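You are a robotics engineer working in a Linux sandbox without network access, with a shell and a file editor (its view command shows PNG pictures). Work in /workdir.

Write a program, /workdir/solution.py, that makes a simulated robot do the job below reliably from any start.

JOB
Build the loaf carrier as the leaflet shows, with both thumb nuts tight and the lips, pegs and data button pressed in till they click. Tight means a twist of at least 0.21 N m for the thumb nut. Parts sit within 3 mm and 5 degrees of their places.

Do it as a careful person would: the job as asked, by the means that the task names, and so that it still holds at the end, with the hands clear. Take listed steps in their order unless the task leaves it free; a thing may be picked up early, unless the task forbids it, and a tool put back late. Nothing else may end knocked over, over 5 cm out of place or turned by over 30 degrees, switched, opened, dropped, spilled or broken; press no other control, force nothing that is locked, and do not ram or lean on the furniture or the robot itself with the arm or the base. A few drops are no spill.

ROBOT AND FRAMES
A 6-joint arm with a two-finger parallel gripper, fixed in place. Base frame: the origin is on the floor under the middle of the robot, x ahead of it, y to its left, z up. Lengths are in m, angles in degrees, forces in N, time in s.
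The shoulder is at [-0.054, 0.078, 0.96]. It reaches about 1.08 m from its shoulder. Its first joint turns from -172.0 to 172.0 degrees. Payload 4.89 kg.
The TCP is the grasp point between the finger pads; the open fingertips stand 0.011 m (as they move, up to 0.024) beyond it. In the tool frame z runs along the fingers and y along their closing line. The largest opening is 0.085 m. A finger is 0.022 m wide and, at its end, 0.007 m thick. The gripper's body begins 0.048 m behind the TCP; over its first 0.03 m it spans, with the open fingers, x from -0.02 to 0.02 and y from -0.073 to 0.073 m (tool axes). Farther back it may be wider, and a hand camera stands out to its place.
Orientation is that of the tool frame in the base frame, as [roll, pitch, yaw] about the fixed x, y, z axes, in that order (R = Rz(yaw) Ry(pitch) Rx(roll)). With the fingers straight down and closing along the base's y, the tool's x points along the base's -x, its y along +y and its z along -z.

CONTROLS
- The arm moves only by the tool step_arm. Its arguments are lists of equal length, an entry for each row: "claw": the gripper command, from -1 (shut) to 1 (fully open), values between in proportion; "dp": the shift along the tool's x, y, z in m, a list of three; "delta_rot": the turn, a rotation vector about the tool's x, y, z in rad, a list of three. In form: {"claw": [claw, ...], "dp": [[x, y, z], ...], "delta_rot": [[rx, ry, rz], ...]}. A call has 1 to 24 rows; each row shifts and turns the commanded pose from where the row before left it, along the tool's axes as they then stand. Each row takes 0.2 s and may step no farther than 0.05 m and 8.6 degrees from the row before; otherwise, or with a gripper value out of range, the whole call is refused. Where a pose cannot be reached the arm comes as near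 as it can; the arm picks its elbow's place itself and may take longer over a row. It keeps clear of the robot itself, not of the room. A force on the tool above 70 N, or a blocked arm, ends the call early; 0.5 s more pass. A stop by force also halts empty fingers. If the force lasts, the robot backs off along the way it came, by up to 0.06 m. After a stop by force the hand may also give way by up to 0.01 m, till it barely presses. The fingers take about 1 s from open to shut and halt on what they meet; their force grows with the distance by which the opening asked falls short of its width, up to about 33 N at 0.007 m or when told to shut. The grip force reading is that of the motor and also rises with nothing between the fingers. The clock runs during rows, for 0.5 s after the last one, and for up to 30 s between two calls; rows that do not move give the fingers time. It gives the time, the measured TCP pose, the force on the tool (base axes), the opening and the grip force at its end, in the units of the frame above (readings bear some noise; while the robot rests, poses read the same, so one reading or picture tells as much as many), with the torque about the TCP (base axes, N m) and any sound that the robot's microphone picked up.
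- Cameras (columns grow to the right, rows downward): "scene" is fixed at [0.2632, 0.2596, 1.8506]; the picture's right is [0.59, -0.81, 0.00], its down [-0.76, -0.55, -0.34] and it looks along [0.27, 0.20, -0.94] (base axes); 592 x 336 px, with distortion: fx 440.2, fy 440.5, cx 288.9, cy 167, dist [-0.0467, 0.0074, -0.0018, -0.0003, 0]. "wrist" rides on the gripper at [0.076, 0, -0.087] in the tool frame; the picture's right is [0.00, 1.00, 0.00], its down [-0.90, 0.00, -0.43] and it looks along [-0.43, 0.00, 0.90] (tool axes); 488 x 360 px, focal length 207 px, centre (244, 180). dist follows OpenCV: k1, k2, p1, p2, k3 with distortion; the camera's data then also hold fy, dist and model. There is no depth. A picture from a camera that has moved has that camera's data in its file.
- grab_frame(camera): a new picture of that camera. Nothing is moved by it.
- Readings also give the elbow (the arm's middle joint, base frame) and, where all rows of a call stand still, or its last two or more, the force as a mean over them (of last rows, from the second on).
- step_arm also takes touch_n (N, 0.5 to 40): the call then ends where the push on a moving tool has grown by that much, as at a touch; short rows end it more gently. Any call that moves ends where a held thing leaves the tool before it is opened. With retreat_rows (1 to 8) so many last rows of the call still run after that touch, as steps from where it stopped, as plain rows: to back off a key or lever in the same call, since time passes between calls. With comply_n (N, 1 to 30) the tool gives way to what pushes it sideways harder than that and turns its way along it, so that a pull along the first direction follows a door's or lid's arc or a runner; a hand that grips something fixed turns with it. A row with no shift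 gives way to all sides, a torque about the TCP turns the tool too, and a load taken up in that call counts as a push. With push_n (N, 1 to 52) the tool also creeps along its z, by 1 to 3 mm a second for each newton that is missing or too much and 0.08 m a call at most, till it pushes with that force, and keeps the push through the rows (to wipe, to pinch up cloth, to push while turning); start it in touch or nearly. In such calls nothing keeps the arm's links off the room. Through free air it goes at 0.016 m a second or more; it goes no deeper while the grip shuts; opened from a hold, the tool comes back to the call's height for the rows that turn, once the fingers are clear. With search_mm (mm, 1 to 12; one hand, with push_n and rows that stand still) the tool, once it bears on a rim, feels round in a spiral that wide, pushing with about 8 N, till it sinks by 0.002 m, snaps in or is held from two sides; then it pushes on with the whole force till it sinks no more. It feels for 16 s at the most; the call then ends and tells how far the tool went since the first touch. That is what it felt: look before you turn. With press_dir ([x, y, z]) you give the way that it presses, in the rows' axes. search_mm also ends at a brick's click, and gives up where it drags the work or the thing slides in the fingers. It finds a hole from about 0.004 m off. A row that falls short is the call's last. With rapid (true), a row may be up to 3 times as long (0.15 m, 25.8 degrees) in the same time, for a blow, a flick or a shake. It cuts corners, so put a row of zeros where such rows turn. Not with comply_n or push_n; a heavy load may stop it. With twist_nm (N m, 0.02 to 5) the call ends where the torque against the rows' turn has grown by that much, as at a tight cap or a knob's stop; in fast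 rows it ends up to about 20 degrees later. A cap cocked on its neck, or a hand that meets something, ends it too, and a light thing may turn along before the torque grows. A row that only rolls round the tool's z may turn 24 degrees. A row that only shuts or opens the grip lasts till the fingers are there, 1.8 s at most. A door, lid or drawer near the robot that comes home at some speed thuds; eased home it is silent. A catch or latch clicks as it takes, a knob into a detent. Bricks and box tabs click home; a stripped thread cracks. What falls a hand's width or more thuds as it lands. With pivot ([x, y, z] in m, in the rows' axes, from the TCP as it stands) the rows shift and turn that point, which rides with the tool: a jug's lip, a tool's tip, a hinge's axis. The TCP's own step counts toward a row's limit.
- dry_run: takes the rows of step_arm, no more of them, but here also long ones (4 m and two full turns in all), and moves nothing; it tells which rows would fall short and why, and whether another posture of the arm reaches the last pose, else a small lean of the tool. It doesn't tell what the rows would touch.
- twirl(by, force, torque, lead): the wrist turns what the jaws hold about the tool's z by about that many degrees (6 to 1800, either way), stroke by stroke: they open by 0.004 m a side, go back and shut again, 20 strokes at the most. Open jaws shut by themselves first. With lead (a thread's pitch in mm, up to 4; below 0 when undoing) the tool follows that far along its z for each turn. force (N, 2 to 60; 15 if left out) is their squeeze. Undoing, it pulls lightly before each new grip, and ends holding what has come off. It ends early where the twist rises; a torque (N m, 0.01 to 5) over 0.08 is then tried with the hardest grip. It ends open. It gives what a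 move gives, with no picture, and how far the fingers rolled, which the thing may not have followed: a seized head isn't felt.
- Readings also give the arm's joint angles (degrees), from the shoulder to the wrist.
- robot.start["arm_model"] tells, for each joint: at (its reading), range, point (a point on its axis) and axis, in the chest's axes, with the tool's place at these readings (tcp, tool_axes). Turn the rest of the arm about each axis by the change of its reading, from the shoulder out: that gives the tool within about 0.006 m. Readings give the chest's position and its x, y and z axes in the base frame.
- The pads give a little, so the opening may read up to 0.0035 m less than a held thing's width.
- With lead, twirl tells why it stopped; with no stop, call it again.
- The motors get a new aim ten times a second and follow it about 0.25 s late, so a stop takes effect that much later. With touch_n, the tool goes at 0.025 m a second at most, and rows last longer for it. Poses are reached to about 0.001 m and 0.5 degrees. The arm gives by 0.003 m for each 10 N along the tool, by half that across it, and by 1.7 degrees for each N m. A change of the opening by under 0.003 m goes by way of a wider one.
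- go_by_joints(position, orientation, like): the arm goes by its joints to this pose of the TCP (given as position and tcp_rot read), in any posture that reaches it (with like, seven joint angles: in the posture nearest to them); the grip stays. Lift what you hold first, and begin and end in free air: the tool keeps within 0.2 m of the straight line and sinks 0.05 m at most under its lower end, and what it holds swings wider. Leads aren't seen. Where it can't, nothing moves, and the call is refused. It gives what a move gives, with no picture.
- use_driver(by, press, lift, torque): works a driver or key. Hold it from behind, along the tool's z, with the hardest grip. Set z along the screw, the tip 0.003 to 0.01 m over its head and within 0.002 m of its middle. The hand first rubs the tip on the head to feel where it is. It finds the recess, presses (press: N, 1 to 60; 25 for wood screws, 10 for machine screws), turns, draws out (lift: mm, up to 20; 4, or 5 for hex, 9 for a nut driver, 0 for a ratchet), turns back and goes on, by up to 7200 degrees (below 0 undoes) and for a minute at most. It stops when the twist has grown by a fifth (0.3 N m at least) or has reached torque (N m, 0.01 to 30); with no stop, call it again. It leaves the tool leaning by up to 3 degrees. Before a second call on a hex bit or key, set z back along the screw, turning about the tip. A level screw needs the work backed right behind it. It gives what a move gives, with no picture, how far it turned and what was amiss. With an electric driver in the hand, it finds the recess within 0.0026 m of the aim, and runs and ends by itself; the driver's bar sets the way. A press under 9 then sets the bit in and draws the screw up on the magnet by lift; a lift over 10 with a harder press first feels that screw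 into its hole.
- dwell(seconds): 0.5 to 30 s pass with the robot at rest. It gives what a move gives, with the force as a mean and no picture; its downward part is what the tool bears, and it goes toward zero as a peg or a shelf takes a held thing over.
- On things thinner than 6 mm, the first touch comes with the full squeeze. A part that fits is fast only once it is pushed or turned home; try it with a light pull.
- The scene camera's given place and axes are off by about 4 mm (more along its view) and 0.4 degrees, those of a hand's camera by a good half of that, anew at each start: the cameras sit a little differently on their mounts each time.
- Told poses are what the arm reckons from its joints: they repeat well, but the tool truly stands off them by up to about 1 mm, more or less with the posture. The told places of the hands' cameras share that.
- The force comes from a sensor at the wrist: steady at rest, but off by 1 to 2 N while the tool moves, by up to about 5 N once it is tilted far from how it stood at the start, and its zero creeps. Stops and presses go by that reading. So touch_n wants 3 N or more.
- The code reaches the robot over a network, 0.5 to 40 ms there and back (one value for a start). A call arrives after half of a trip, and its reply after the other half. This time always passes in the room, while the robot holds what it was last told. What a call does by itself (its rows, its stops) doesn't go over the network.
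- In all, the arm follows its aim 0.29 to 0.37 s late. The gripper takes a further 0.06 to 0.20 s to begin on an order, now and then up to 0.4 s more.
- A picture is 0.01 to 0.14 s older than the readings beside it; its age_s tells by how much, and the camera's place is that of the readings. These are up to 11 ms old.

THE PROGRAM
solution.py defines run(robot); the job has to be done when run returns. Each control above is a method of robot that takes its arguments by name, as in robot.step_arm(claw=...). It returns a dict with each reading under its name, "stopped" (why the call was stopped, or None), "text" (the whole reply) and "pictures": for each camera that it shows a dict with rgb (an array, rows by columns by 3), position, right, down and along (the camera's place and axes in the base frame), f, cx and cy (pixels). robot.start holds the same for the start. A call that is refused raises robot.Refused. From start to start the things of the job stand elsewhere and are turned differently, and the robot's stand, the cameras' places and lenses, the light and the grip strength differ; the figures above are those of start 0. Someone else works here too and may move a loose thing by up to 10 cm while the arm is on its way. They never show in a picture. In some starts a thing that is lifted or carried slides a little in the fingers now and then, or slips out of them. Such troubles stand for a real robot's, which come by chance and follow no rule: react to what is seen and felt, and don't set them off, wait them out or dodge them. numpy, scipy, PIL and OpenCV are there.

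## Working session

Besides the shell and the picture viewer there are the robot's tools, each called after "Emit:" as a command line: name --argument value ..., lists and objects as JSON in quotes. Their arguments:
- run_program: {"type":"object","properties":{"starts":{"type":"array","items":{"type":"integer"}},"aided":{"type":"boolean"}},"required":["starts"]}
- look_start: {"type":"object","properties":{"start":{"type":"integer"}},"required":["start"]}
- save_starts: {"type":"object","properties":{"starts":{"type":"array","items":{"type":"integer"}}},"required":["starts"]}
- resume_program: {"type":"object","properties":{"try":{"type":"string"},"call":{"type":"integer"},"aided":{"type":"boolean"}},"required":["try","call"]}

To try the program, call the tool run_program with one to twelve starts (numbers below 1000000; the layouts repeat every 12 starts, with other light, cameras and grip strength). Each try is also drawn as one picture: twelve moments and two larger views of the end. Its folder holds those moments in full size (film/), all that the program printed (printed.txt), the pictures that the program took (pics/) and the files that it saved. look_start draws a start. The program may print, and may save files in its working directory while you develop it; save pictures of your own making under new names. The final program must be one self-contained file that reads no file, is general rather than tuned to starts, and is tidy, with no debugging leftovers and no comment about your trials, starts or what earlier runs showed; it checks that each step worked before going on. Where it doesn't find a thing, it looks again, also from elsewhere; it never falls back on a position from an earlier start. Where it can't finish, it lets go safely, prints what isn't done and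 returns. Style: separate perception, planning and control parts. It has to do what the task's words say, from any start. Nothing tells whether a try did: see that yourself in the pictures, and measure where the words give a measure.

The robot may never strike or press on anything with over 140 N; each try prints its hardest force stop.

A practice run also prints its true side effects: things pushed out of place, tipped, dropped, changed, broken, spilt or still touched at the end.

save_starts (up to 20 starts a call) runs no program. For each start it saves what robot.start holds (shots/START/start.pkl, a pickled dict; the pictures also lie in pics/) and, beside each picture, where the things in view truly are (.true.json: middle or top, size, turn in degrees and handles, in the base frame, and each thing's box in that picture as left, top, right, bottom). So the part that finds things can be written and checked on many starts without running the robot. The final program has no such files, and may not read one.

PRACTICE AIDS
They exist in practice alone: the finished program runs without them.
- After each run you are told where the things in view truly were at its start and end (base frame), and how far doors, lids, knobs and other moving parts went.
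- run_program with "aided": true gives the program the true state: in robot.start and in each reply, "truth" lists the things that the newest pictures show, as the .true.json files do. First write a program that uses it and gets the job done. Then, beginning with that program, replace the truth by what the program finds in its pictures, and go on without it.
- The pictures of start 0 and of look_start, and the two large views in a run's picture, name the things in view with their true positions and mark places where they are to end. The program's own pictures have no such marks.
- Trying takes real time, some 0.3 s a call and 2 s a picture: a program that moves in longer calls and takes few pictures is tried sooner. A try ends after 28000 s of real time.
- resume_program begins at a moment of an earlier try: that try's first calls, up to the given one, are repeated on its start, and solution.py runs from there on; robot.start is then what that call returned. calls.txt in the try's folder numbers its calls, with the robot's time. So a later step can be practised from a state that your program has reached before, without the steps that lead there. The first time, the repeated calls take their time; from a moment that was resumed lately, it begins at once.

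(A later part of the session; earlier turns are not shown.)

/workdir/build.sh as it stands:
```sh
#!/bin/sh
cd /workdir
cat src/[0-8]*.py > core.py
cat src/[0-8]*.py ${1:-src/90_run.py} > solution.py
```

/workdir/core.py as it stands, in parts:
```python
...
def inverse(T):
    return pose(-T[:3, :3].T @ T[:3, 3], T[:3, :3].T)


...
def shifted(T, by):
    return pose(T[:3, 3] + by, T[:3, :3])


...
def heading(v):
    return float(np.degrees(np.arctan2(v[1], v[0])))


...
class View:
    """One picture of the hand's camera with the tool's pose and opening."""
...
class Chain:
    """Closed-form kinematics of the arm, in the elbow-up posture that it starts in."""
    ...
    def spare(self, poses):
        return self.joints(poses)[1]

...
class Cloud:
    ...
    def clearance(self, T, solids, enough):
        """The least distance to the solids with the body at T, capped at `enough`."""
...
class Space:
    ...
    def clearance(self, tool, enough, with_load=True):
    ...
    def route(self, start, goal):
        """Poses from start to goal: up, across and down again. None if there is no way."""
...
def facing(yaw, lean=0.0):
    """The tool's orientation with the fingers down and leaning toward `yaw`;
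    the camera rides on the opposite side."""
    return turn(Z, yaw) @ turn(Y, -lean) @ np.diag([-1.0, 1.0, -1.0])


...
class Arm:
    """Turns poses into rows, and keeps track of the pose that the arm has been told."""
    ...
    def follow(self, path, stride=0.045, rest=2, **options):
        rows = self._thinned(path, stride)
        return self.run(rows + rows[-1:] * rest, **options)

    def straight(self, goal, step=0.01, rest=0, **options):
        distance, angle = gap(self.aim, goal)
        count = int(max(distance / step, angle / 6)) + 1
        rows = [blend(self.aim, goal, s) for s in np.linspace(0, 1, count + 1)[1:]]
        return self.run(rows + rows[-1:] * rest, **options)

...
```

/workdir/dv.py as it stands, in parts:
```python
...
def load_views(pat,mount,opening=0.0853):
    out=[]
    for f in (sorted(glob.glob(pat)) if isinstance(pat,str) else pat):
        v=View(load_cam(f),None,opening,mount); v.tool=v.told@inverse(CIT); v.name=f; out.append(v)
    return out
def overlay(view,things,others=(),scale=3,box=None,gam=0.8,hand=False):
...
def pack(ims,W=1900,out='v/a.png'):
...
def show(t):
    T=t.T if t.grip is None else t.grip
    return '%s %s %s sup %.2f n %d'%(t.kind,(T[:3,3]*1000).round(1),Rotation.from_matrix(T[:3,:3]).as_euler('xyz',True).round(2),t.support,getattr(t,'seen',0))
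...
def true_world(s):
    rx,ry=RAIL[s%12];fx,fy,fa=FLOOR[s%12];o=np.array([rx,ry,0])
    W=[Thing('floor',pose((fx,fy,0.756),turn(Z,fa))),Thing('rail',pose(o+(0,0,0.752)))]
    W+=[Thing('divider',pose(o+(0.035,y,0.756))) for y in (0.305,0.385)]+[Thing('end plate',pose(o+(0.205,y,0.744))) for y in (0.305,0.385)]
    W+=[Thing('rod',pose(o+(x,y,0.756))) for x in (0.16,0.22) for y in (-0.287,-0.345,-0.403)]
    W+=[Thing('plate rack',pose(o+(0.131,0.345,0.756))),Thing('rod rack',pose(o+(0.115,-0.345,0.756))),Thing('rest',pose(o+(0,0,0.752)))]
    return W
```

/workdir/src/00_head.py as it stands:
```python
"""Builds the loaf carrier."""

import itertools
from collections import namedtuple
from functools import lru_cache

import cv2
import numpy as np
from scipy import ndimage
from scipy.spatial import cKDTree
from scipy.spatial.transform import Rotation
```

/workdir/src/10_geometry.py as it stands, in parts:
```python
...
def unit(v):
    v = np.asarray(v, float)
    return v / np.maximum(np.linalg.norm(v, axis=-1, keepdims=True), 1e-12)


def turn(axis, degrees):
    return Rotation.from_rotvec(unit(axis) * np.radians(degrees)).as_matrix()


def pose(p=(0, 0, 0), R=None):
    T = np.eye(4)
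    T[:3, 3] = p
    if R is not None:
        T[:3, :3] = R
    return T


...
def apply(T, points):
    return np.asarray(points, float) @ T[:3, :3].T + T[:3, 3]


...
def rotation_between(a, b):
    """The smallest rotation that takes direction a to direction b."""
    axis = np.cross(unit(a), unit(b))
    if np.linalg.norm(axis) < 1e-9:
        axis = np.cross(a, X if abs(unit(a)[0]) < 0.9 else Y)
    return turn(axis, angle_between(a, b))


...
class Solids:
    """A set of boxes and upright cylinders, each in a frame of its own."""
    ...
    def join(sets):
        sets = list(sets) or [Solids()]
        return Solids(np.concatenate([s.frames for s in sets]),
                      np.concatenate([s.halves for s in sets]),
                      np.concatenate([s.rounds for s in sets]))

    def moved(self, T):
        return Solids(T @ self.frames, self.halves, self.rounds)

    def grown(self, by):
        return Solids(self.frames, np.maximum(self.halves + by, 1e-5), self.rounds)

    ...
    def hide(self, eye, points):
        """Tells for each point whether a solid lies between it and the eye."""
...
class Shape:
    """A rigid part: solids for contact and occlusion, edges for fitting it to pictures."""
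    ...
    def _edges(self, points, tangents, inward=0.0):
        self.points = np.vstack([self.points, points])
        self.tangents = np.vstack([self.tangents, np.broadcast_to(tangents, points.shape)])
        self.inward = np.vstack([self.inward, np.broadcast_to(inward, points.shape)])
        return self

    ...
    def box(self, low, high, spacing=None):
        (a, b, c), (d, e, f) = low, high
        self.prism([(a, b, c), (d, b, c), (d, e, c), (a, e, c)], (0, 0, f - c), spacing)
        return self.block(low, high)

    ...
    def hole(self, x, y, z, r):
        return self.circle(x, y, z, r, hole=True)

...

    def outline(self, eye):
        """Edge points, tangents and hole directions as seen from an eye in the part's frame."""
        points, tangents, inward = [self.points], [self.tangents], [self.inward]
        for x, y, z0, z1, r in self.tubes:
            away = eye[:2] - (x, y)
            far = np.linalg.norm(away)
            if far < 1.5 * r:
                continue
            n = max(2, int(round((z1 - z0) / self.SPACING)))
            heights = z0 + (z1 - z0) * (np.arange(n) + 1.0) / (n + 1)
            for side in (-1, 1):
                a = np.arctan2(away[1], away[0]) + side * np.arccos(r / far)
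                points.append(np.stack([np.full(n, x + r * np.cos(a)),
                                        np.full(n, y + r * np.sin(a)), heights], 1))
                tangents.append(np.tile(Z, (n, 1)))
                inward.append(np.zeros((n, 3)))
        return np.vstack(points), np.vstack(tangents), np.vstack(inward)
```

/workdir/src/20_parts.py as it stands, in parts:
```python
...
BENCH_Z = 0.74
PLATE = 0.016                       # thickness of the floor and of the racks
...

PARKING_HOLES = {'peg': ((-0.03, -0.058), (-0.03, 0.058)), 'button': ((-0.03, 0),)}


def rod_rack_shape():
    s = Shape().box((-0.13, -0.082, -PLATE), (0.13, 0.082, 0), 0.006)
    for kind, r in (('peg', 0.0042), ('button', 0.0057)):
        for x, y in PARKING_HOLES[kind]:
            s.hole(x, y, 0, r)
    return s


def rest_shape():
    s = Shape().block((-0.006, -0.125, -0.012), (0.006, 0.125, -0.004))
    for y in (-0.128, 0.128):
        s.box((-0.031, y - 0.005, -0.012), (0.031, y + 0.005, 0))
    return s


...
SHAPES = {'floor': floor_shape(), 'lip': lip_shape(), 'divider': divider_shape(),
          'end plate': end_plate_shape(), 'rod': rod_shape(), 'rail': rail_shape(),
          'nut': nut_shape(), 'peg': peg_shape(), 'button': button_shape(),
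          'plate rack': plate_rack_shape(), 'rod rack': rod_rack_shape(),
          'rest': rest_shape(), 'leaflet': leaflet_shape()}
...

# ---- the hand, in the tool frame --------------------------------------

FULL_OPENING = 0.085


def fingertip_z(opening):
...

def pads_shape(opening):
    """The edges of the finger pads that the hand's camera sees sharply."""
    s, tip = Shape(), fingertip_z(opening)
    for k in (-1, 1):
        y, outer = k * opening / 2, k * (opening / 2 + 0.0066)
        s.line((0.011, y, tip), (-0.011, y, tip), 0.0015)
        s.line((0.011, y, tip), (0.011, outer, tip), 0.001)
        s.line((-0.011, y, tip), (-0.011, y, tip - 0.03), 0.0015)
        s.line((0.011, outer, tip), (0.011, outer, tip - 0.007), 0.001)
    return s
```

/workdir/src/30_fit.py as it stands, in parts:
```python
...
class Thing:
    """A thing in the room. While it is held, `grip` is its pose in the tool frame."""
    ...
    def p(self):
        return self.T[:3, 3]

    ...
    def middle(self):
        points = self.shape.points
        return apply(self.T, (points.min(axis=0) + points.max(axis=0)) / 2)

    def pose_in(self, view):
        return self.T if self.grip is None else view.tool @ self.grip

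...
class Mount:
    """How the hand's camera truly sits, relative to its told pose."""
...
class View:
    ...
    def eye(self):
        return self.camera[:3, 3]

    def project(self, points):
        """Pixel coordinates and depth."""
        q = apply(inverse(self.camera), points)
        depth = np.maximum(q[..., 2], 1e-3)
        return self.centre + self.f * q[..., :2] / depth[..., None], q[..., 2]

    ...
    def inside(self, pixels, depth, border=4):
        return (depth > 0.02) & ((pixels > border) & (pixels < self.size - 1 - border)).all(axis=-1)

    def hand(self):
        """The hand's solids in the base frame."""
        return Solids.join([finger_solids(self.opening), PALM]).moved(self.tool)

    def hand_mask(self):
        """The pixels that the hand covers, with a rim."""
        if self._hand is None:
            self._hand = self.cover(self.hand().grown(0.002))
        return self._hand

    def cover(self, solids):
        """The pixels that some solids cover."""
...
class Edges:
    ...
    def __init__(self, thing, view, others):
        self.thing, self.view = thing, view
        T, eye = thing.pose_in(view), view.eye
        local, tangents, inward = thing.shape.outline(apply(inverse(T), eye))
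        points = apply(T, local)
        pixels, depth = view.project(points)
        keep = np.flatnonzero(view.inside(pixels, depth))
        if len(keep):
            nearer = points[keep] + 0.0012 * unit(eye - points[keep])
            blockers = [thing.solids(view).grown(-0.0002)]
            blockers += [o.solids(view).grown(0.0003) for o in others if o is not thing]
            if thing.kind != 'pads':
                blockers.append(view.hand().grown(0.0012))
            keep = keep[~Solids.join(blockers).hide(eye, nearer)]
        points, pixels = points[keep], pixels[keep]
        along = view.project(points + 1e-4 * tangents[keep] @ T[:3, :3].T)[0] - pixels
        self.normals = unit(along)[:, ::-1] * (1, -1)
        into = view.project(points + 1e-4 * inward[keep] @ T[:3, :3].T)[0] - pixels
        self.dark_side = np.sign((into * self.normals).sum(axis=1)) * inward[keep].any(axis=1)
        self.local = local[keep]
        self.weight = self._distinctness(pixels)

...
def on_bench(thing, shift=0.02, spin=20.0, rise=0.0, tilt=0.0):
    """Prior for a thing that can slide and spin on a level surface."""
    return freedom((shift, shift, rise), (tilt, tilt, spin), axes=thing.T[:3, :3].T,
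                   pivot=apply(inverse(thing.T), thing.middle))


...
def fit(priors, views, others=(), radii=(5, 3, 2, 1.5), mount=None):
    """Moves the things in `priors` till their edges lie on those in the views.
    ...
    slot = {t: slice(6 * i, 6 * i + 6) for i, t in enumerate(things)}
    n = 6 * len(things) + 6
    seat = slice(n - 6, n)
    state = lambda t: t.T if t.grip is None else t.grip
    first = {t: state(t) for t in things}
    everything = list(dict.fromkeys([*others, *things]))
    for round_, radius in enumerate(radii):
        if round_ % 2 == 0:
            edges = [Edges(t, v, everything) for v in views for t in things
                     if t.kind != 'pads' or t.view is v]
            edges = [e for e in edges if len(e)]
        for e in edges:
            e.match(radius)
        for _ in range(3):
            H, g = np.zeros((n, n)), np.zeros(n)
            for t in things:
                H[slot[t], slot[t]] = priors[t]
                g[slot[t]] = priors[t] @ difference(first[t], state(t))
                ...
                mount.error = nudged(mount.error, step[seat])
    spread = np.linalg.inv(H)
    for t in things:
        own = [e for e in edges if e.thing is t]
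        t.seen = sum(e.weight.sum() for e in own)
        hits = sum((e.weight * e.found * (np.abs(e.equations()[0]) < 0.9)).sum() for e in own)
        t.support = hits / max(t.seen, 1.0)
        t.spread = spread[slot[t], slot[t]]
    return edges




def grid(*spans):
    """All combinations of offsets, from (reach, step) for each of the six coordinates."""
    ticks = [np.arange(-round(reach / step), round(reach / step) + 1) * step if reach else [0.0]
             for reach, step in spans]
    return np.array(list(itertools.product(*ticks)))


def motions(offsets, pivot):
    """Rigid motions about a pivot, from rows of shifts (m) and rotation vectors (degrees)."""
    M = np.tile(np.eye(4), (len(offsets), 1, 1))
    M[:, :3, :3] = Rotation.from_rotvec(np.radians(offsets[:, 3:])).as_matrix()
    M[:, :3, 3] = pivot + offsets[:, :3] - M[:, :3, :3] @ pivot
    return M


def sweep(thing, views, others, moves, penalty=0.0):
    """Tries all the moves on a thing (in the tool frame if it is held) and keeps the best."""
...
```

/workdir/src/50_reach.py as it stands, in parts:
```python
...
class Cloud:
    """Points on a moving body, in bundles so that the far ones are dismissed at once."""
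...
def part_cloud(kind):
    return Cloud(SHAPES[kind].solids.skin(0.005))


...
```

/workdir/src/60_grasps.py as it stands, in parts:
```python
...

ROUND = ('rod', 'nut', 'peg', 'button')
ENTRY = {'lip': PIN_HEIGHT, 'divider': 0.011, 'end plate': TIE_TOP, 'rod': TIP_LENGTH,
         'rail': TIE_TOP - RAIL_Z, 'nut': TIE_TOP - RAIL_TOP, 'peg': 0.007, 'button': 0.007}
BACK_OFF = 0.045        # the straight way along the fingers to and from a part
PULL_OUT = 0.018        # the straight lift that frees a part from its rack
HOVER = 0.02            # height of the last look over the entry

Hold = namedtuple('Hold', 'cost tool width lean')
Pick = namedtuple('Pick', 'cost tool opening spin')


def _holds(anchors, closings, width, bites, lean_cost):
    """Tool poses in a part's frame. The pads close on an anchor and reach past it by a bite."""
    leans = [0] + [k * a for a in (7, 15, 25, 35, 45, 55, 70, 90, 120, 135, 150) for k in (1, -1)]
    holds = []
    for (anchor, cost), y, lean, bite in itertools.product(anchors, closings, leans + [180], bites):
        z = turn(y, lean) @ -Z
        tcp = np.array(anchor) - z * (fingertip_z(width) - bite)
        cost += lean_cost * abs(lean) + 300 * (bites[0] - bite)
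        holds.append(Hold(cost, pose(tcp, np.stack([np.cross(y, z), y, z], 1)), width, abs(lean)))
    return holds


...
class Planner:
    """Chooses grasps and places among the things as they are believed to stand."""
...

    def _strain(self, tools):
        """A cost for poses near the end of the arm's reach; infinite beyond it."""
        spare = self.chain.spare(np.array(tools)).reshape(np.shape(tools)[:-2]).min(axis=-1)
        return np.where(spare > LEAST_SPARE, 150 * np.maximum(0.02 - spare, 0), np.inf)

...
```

```bash
cd /workdir && python - <<'E'
s=open('src/20_parts.py').read()
a=s.index("def pads_shape"); s=s[:a].rstrip()+"\n\n\n"
a=s.index("PARKING_HOLES = "); b=s.index("def rest_shape")
s=s[:a]+'''def rod_rack_shape():
    s = Shape().box((-0.13, -0.082, -PLATE), (0.13, 0.082, 0), 0.006)
    return s.hole(-0.03, -0.058, 0, 0.0042).hole(-0.03, 0, 0, 0.0057).hole(-0.03, 0.058, 0, 0.0042)


'''+s[b:]
s=s.replace('''PLACES = {'lip\'''','''SLOTS = {'plate rack': [(kind, (x, y, z)) for kind, x, z in
                        (('divider', -0.096, 0), ('end plate', 0.074, -0.012)) for y in (-0.04, 0.04)],
         'rod rack': [('rod', (x, y, 0)) for x in (0.045, 0.105) for y in (-0.058, 0, 0.058)]}

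PLACES = {'lip\'''')
s=s.replace('''# ---- the hand, in''','''ROUND = ('rod', 'nut', 'peg', 'button')

# The ways in which a part can rest, as the upward direction in its own frame. They are
# ranked by the number of quarter turns in the hand that it takes to set the part upright.
RESTS = {'lip': [(Z, 0), (Y, 1), (-Y, 1), (X, 2)],
         'divider': [(Z, 0), (Y, 1)],
         'end plate': [(Z, 0), (-X, 1), (Y, 2), (-Y, 2)],
         'rod': [(X, 1)],
         'rail': [(Z, 0)],
         'nut': [(Z, 0), (X, 1), (-X, 1), (-Z, 2)],
         'peg': [(Z, 0), (X, 1), (-X, 1), (-Z, 2)],
         'button': [(Z, 0), (X, 1), (-X, 1), (-Z, 2)]}


def resting(kind, up, point, yaw=0.0, level=BENCH_Z):
    """The pose of a part that rests on a level, with its middle over a point."""
    shape, R = SHAPES[kind], turn(Z, yaw) @ rotation_between(up, Z)
    middle = R @ shape.middle
    return pose((point[0] - middle[0], point[1] - middle[1], level - shape.extent(R)[0][2]), R)


# ---- the hand, in''')
open('src/20_parts.py','w').write(s)

s=open('src/10_geometry.py').read()
s=s.replace("""        axis = np.cross(a, X if abs(unit(a)[0]) < 0.9 else Y)
    return""","""        axis = np.cross(a, X if abs(unit(a)[0]) < 0.9 else Z)
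    return""")
s=s.replace('''    def outline(self, eye):''','''    def add(self, other, T):
        """Takes in another shape that stands upright at T."""
        self.solids = Solids.join([self.solids, other.solids.moved(T)])
        self.tubes += [(*apply(T, (x, y, z0)), z1 + T[2, 3], r) for x, y, z0, z1, r in other.tubes]
        R = T[:3, :3].T
        return self._edges(apply(T, other.points), other.tangents @ R, other.inward @ R)

    @cached_property
    def skin(self):
        return self.solids.skin(0.005)

    @cached_property
    def middle(self):
        return np.mean(self.extent(np.eye(3)), axis=0)

    def extent(self, R):
        """The lowest and highest coordinates of the shape, turned by R."""
        points = self.skin @ R.T
        return points.min(axis=0), points.max(axis=0)

    def outline(self, eye):''')
open('src/10_geometry.py','w').write(s)
s=open('src/00_head.py').read().replace("import lru_cache","import cached_property, lru_cache"); open('src/00_head.py','w').write(s)
s=open('src/60_grasps.py').read().replace("ROUND = ('rod', 'nut', 'peg', 'button')\n",""); open('src/60_grasps.py','w').write(s)
s=open('src/50_reach.py').read().replace("Cloud(SHAPES[kind].solids.skin(0.005))","Cloud(SHAPES[kind].skin)"); open('src/50_reach.py','w').write(s)
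s=open('src/30_fit.py').read()
s=s.replace("""        points = self.shape.points
        return apply(self.T, (points.min(axis=0) + points.max(axis=0)) / 2)""","""        return apply(self.T, self.shape.middle)""")
s=s.replace("""            if thing.kind != 'pads':
                blockers.append(view.hand().grown(0.0012))""","""            blockers.append(view.hand().grown(0.0012))""")
s=s.replace("""for v in views for t in things
                     if t.kind != 'pads' or t.view is v]""","""for v in views for t in things]""")
s=s.replace("    return edges\n\n\n\n\n","    return edges\n\n\n")
open('src/30_fit.py','w').write(s)
E
cat > src/40_find.py <<'E'
# ======================================================================
# Perception, part 2: finding things by their colours and outlines
# ======================================================================

UNKNOWN, GREEN, LIGHT, GREY, DARK, RED, YELLOW, BLUE, OTHER = range(9)
COLOURS = {'floor': [LIGHT], 'rail': [LIGHT, BLUE], 'rod rack': [GREY, DARK], 'leaflet': [LIGHT],
           'plate rack': [GREY, DARK, BLUE, LIGHT], 'rest': [GREY, DARK], 'lip': [LIGHT],
           'divider': [BLUE], 'end plate': [LIGHT], 'rod': [GREY, DARK, LIGHT, OTHER],
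           'nut': [DARK], 'peg': [RED], 'button': [YELLOW]}


def shades(view):
    """Red over green, blue over green, and green itself, all as logarithms."""
    red, green, blue = cv2.split(np.log(cv2.GaussianBlur(view.rgb.astype(np.float32), (0, 0), 0.8) + 4))
    return np.dstack([red - green, blue - green, green])


class Palette:
    """Names the colours of pixels, taking the bench's green as the reference."""

    def __init__(self, views):
        values = np.vstack([shades(v)[~v.hand_mask()][::7] for v in views])
        self.bench = np.median(values[(values[:, 0] < -0.08) & (values[:, 1] < -0.04)], axis=0)

    def of(self, view):
        if view.colours is None:
            red, blue, light = np.moveaxis(shades(view) - self.bench, 2, 0)
            neutral = np.hypot(red - 0.27, blue - 0.13) < 0.15
            view.colours = np.select(
                [view.hand_mask(), np.hypot(red, blue) < 0.13, neutral & (light > 0.16),
                 neutral & (light > -0.38), neutral, (blue < -0.3) & (red > 0.2), red > 0.6,
                 blue > 0.3], [UNKNOWN, GREEN, LIGHT, GREY, DARK, YELLOW, RED, BLUE],
                OTHER).astype(np.uint8)
        return view.colours

    def unexplained(self, view, known):
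        """The colours, without what the known things account for or may hide."""
        colours = self.of(view).copy()
        for thing in known:
            solids = thing.solids(view).grown(0.0025)
            own = np.isin(colours, COLOURS[thing.kind]) | (thing.kind == 'leaflet')
            colours[view.cover(solids) & own] = UNKNOWN if thing.middle[2] > LOW + 0.02 else OTHER
        return colours

    def agreement(self, thing, views, others):
        """The share of the pixels on a thing that have its colour."""
        right = total = 0
        for view in views:
            points = apply(thing.pose_in(view), thing.shape.skin)
            points = points[::len(points) // 300 + 1]
            points += 0.15 * (thing.middle - points)
            pixels, depth = view.project(points)
            keep = view.inside(pixels, depth)
            blockers = Solids.join(o.solids(view) for o in others if o is not thing)
            keep[keep] = ~blockers.hide(view.eye, points[keep])
            found = self.of(view)[tuple(np.round(pixels[keep]).astype(int).T[::-1])]
            right += np.isin(found, COLOURS[thing.kind]).sum()
            total += (found != UNKNOWN).sum()
        return right / max(total, 30)


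LOW = BENCH_Z + PLATE       # most things on the bench have their top near this height


class Overview:
    """What several views show of a level plane, seen from above."""

    def __init__(self, views, colours, level, low, high, cell):
        self.low, self.cell = np.array(low, float), cell
        self.size = tuple(np.ceil((np.array(high) - low) / cell).astype(int))
        points = np.dstack([self.place(np.moveaxis(np.indices(self.size), 0, 2)),
                            np.full(self.size, level)])
        self.votes = np.zeros((OTHER + 1,) + self.size, np.float32)
        for view, picture in zip(views, colours):
            pixels, depth = view.project(points)
            seen = np.nonzero(view.inside(pixels, depth))
            column, row = np.round(pixels[seen]).astype(int).T
            weight = (0.3 / np.linalg.norm(points[seen] - view.eye, axis=1)) ** 3
            self.votes[(picture[row, column],) + seen] += weight
        self.seen = self.votes[UNKNOWN + 1:].sum(axis=0)

    def place(self, index):
        return self.low + self.cell * np.asarray(index)

    def share(self, colours):
        return self.votes[colours].sum(axis=0) / (self.seen + 0.02)

    def bench(self):
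        """The outline of the largest green area."""
        green = ndimage.binary_opening(self.share([GREEN]) > 0.5, iterations=2)
        labels, _ = ndimage.label(green)
        largest = labels == np.bincount(labels[green]).argmax()
        return cv2.convexHull(self.place(np.argwhere(largest)).astype(np.float32))

    def peaks(self, colours, inside, around, yaws):
        """Spots where a pattern of points has the colours inside and lacks them around;
        best first, as (score, point, yaw)."""
        share = self.share(colours)
        reach = int(np.linalg.norm(around, axis=1).max() / self.cell) + 2
        best, best_yaw = np.zeros(self.size, np.float32), np.zeros(self.size)
        for yaw in yaws:
            kernel = np.zeros((2 * reach + 1,) * 2, np.float32)
            for points, weight in ((inside, 1.0), (around, -0.8)):
                index = np.round(points @ turn(Z, yaw)[:2, :2].T / self.cell).astype(int) + reach
                np.add.at(kernel, tuple(index.T), weight / len(points))
            score = cv2.filter2D(share, -1, kernel, borderType=cv2.BORDER_CONSTANT)
            best_yaw[score > best] = yaw
            best = np.maximum(best, score)
        top = np.argwhere((best == ndimage.maximum_filter(best, int(0.024 / self.cell) | 1)) & (best > 0.1))
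        return sorted(((best[tuple(i)], self.place(i), best_yaw[tuple(i)]) for i in top),
                      key=lambda peak: -peak[0])


def footprint(kind, up):
    """Points inside and around what a resting part covers, and the yaws worth trying."""
    if kind == 'leaflet':
        points = grid((0.04, 0.004), (0.24, 0.004))
        on = (points[:, 0] > 0.015) & (np.abs(points[:, 1]) < 0.2)
        return points[on], points[points[:, 0] < -0.003], np.arange(-180, 180, 4)
    T = resting(kind, up, (0, 0))
    skin = apply(T, SHAPES[kind].skin)[:, :2]
    half = np.abs(skin).max(axis=0)
    points = grid((half[0] + 0.012, 0.002), (half[1] + 0.012, 0.002))
    far = np.maximum(cKDTree(skin).query(points)[0], 0)
    step = np.clip(0.3 / half.max(), 2, 15)
    upright = kind in ROUND and abs(up[2]) > 0.9
    return (points[far < 0.0036], points[(far > 0.005) & (far < 0.012)],
            [0] if upright else np.arange(-90, 90, step))


def within(outline, point):
    """How far a point lies inside an outline."""
    return cv2.pointPolygonTest(outline, (float(point[0]), float(point[1])), True)


def nearest_views(views, point, count):
    """The views that show a point from nearest by."""
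    def shows(view):
        pixel, depth = view.project(point)
        return view.inside(pixel, depth, 10) and not view.hand_mask()[int(pixel[1]), int(pixel[0])]
    return sorted(filter(shows, views), key=lambda v: np.linalg.norm(v.eye - point))[:count]


def slid(reach, step, rise=0.0, spin=0.0, tilt=0.0):
    """Offsets for a sweep; the angles go in steps of a third of their reach."""
    return grid((reach, step), (reach, step), (rise, step), (tilt, tilt / 2), (tilt, tilt / 2),
                (spin, spin / 3))


def directions(count):
    """Directions spread evenly over the sphere."""
    z = 1 - (2 * np.arange(count) + 1) / count
    a = np.arange(count) * np.pi * (3 - np.sqrt(5))
    return np.stack([np.sqrt(1 - z * z) * np.cos(a), np.sqrt(1 - z * z) * np.sin(a), z], 1)


STAY = np.eye(4)[None]
GOOD_MATCH = 0.55


class Finder:
    """Finds things in a set of views."""

    def __init__(self, palette, views, known):
        self.palette, self.views, self.known = palette, views, known

    def overview(self, low, high, cell, level=LOW):
        colours = [self.palette.unexplained(v, self.known) for v in self.views]
        return Overview(self.views, colours, level, low, high, cell)

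    def fixture(self, kind, overview, bench):
        """One of the large things, which lie flat on the bench; None if it is not seen."""
        found = []
        peaks = [p for p in overview.peaks(COLOURS[kind], *footprint(kind, Z)) if within(bench, p[1]) > 0.02]
        for score, point, yaw in peaks[:2]:
            for flip in (0,) if kind in ('rail', 'leaflet') else (0, 180):
                if kind == 'leaflet':
                    thing = Thing(kind, pose((*point, BENCH_Z), turn(Z, yaw)))
                else:
                    thing = Thing(kind, resting(kind, Z, point, yaw + flip,
                                                BENCH_Z + REST_HEIGHT * (kind == 'rail')))
                whole = Thing(kind, thing.T, shape=stocked(kind))
                wide = 0.04 if kind == 'leaflet' else 0.009
                sweep(whole, self.views, self.known, motions(slid(wide, wide / 4, spin=3), whole.middle))
                fit({whole: on_bench(whole, rise=0.0005)}, self.views, self.known, (4, 2.5, 1.5))
                thing.T = whole.T
                found.append((score * sweep(whole, self.views, self.known, STAY), thing))
        match, thing = max(found, key=lambda f: f[0], default=(0, None))
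        return thing if match > 0.15 else None


@lru_cache(maxsize=None)
def stocked(kind):
    """The shape of a rack together with the parts that stand in it."""
    shape = Shape().add(SHAPES[kind], np.eye(4))
    for part, slot in SLOTS.get(kind, ()):
        shape.add(SHAPES[part], pose(slot))
    return shape


E
sed -i 's/^PLATE = 0.016  .*/PLATE = 0.016                       # thickness of the floor and of the racks\nREST_HEIGHT = 0.012/' src/20_parts.py; ./build.sh /dev/null
cat > t8.py <<'E'
from dv import *
import time,sys
PAL=np.array([(0,0,0),(40,120,40),(255,255,255),(130,130,130),(70,50,70),(0,0,255),(0,230,230),(255,80,0),(0,120,200)],np.uint8)
ims=[]
for s in map(int,sys.argv[1:]):
    t0=time.time()
    m=Mount(); V=load_views(f'runs/005_start{s}/pics/*_wrist.png',m)[:4]; P=Palette(V); W=[]
    F=Finder(P,V,W); o=F.overview((0.1,-1.1),(1.3,1.2),0.004); bench=o.bench(); print(s,np.round(cv2.minAreaRect(bench)[0],3),np.round(cv2.minAreaRect(bench)[1],3),'%.1f'%(time.time()-t0))
    ims.append(PAL[o.votes[1:].argmax(0)+1][::-1,::-1]*(o.seen>0)[::-1,::-1,None].astype(np.uint8))
    T={t.kind:t for t in true_world(s)}
    for k in ('floor','rail','rod rack','plate rack','leaflet'):
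        if k=='leaflet': o=F.overview((0.1,-1.1),(1.3,1.2),0.004)
        t=F.fixture(k,o,bench)
        if t is None: print('   NONE',k); continue
        W.append(t); print('  ',show(t),((t.p-T[k].p)*1000).round(1) if k in T else '','%.1f'%(time.time()-t0))
    ims.append(overlay(V[2],W,scale=1))
pack(ims,W=2200)
E
python t8.py 0 3 6 9
```

```text
0 [0.72  0.404] [1.224 0.744] 0.2
   floor [660.7 435.8 754.1] [-0.   -0.    0.94] sup 0.00 n 0 [ 4.7 -4.2 -1.9] 2.1
   rail [458.9 420.5 749.9] [-0.    0.   -0.22] sup 0.00 n 0 [ 3.9 -4.5 -2.1] 3.3
   rod rack [572.4  75.7 754.6] [-0.  -0.   0.2] sup 0.00 n 0 [ 2.4 -4.3 -1.4] 5.5
   plate rack [654.9 378.  755.5] [ 0.   0.  92.6] sup 0.00 n 0 [  68.9 -392.    -0.5] 7.5
   leaflet [814.2 320.7 740.3] [-0.    0.   -0.11] sup 0.00 n 0  8.1
3 [0.753 0.359] [0.667 1.228] 0.2
   floor [713.9 357.4 755.7] [-0.   -0.    1.37] sup 0.00 n 0 [-0.1 -0.6 -0.3] 2.3
   rail [506.  374.1 751.3] [-0.  -0.  -0.2] sup 0.00 n 0 [ 1.  -0.9 -0.7] 3.4
   rod rack [619.7  29.6 754.7] [-0.   -0.   -0.08] sup 0.00 n 0 [-0.3 -0.4 -1.3] 5.8
   plate rack [637.  719.7 753.5] [ 0.   -0.   -0.11] sup 0.00 n 0 [ 1.  -0.3 -2.5] 7.9
   leaflet [874.8 375.6 740.4] [-0.    0.    6.02] sup 0.00 n 0  8.6
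6 [0.774 0.366] [0.624 1.143] 0.2
   floor [749.6 405.2 758.3] [-0.   -0.    0.87] sup 0.00 n 0 [-0.4 -0.8  2.3] 2.3
   rail [553.9 424.8 753.8] [ 0.   -0.   -0.11] sup 0.00 n 0 [-1.1 -0.2  1.8] 3.6
   rod rack [668.1  79.3 757.6] [ 0.   -0.   -0.09] sup 0.00 n 0 [-1.9 -0.7  1.6] 6.2
   plate rack [748.6 352.2 756.3] [ 0.    0.   91.12] sup 0.00 n 0 [  62.6 -417.8    0.3] 8.7
   leaflet [907.8 365.9 740.3] [-0.    0.   -6.09] sup 0.00 n 0  9.4
9 [0.69  0.124] [1.232 0.724] 0.2
   floor [582.9 116.2 754. ] [-0.   -0.    0.01] sup 0.00 n 0 [ 1.9 -3.8 -2. ] 2.6
   rail [406.3 122.3 751.3] [-0.   -0.   -0.25] sup 0.00 n 0 [ 1.3 -2.7 -0.7] 3.9
   rod rack [ 520.5 -222.6  755.5] [-0.    0.   -0.18] sup 0.00 n 0 [ 0.5 -2.6 -0.5] 5.8
   plate rack [591.3  60.8 755.7] [ -0.     0.   -90.05] sup 0.00 n 0 [  55.3 -409.2   -0.3] 8.0
   leaflet [769.3 143.1 740.6] [0.   0.   3.53] sup 0.00 n 0  8.6
```

View /workdir/v/a.png

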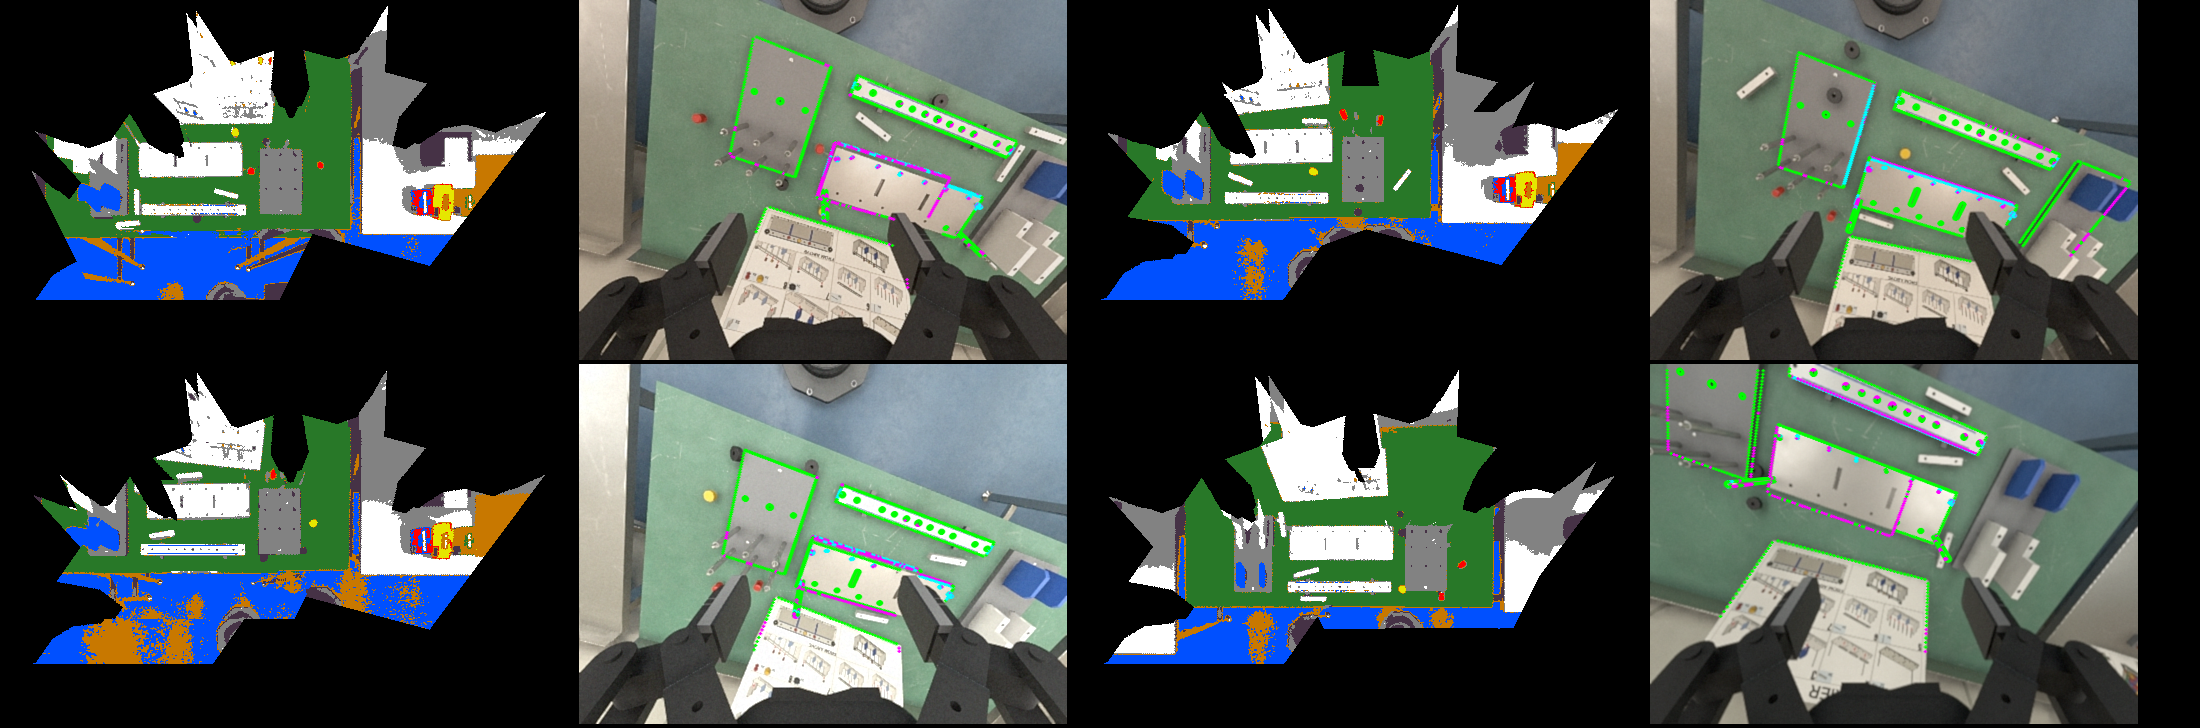

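```bash
cd /workdir && cat >> src/40_find.py <<'E'
class Eyes:
    """The hand's camera, and what it has made out so far."""

    def __init__(self, robot, tool):
        self.robot, self.mount = robot, Mount()
        self.seat = inverse(tool) @ View(robot.start['pictures']['wrist'], tool, 0, self.mount).told
        self.palette = self.bench = None

    def look(self):
        reply = self.robot.grab_frame(camera='wrist')
        view = View(reply['pictures']['wrist'], None, reply['width'], self.mount)
        view.tool = view.told @ inverse(self.seat)
        return view


E
python - <<'E'
s=open('/workdir/src/60_grasps.py').read()
s=s.replace('''    def _strain(self, tools):''','''    def vantage(self, target, distance, yaw, tilt):
        """A pose from which the camera sees a target, along a line that slants toward `yaw`."""
        space = self.space(FULL_OPENING)
        changes = sorted(itertools.product((0, 1, 2, 4), (0, 1, -1, 2, -2, 4, -4), (0, 1, -1, 2, 3)),
                         key=lambda c: np.abs(c).sum())
        for farther, swing, slant in changes:
            R = facing(yaw + 20 * swing, tilt + 12 * slant - SIGHT_SLANT)
            sight = facing(yaw + 20 * swing, tilt + 12 * slant)[:, 2]
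            tool = pose(target - (distance + 0.04 * farther) * sight - R @ CAMERA_AT, R)
            if self.chain.spare(tool)[0] > 0.012 and space.clearance(tool, 0.03) >= 0.03:
                return tool
        return None

    def _strain(self, tools):''')
s=s.replace("Hold = namedtuple","SIGHT_SLANT = 6.0       # degrees between the fingers and the middle of the camera's free view\n\nHold = namedtuple",1)
open('/workdir/src/60_grasps.py','w').write(s)
s=open('/workdir/src/20_parts.py').read()
s=s.replace("FULL_OPENING = 0.085\n","FULL_OPENING = 0.085\nCAMERA_AT = np.array([0.076, 0, -0.087])\n")
open('/workdir/src/20_parts.py','w').write(s)
E
cat > e6.py <<'E'
def run(robot):
    a=Arm(robot); e=Eyes(robot,a.tool); c=Chain(robot.start); W=[]; P=Planner(c,W)
    def view(*k):
        T=P.vantage(*k)
        path=T is not None and P.space(0.085).route(a.aim,T)
        if not path: print('no view',k); return []
        if a.follow(path): print('STOP',a.text)
        return [e.look()]
    a.straight(shifted(a.aim,(1.15-a.aim[2,3])*Z),0.03)
    az=[-22,3,28,53]
    if heading(a.aim[:3,3])>15: az=az[::-1]
    V=[]
    for z in az: V+=view(turn(Z,z)@(0.74,0,BENCH_Z),0.52,z+90,0)
    pal=Palette(V); F=Finder(pal,V,W); bench=F.overview((0.1,-1.1),(1.3,1.2),0.004).bench()
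    for k in ('floor','rail','rod rack','plate rack','leaflet'):
        t=F.fixture(k,F.overview((0.1,-1.1),(1.3,1.2),0.004),bench); print(k,t and t.p.round(4),t and round(heading(t.T[:3,0]),1))
        W.append(t); W+=[Thing(p,t.T@pose(sl)) for p,sl in SLOTS.get(k,())]
    fl=W[0]; yaw=heading(fl.T[:3,0])
    tour=[(-0.08,-0.5,0.3,-90,0),(-0.16,-0.4,0.3,0,0),(0.1,-0.36,0.32,0,5),(-0.03,-0.17,0.25,-90,0),(-0.16,-0.13,0.25,0,0),(-0.06,-0.08,0.22,170,0),
          (-0.06,0.08,0.22,150,15),(-0.03,0.17,0.25,90,10),(-0.01,0,0.22,0,40),(0.1,0.1,0.3,0,15),(-0.16,0.14,0.25,0,0),(-0.13,0.42,0.32,30,15)]
    if az[0]<0: tour=tour[::-1]
    for x,y,d,w,t in tour: view(apply(fl.T,(x,y,0)),d,yaw+w,t)
E
./build.sh e6.py
```

```text
(no output)
```

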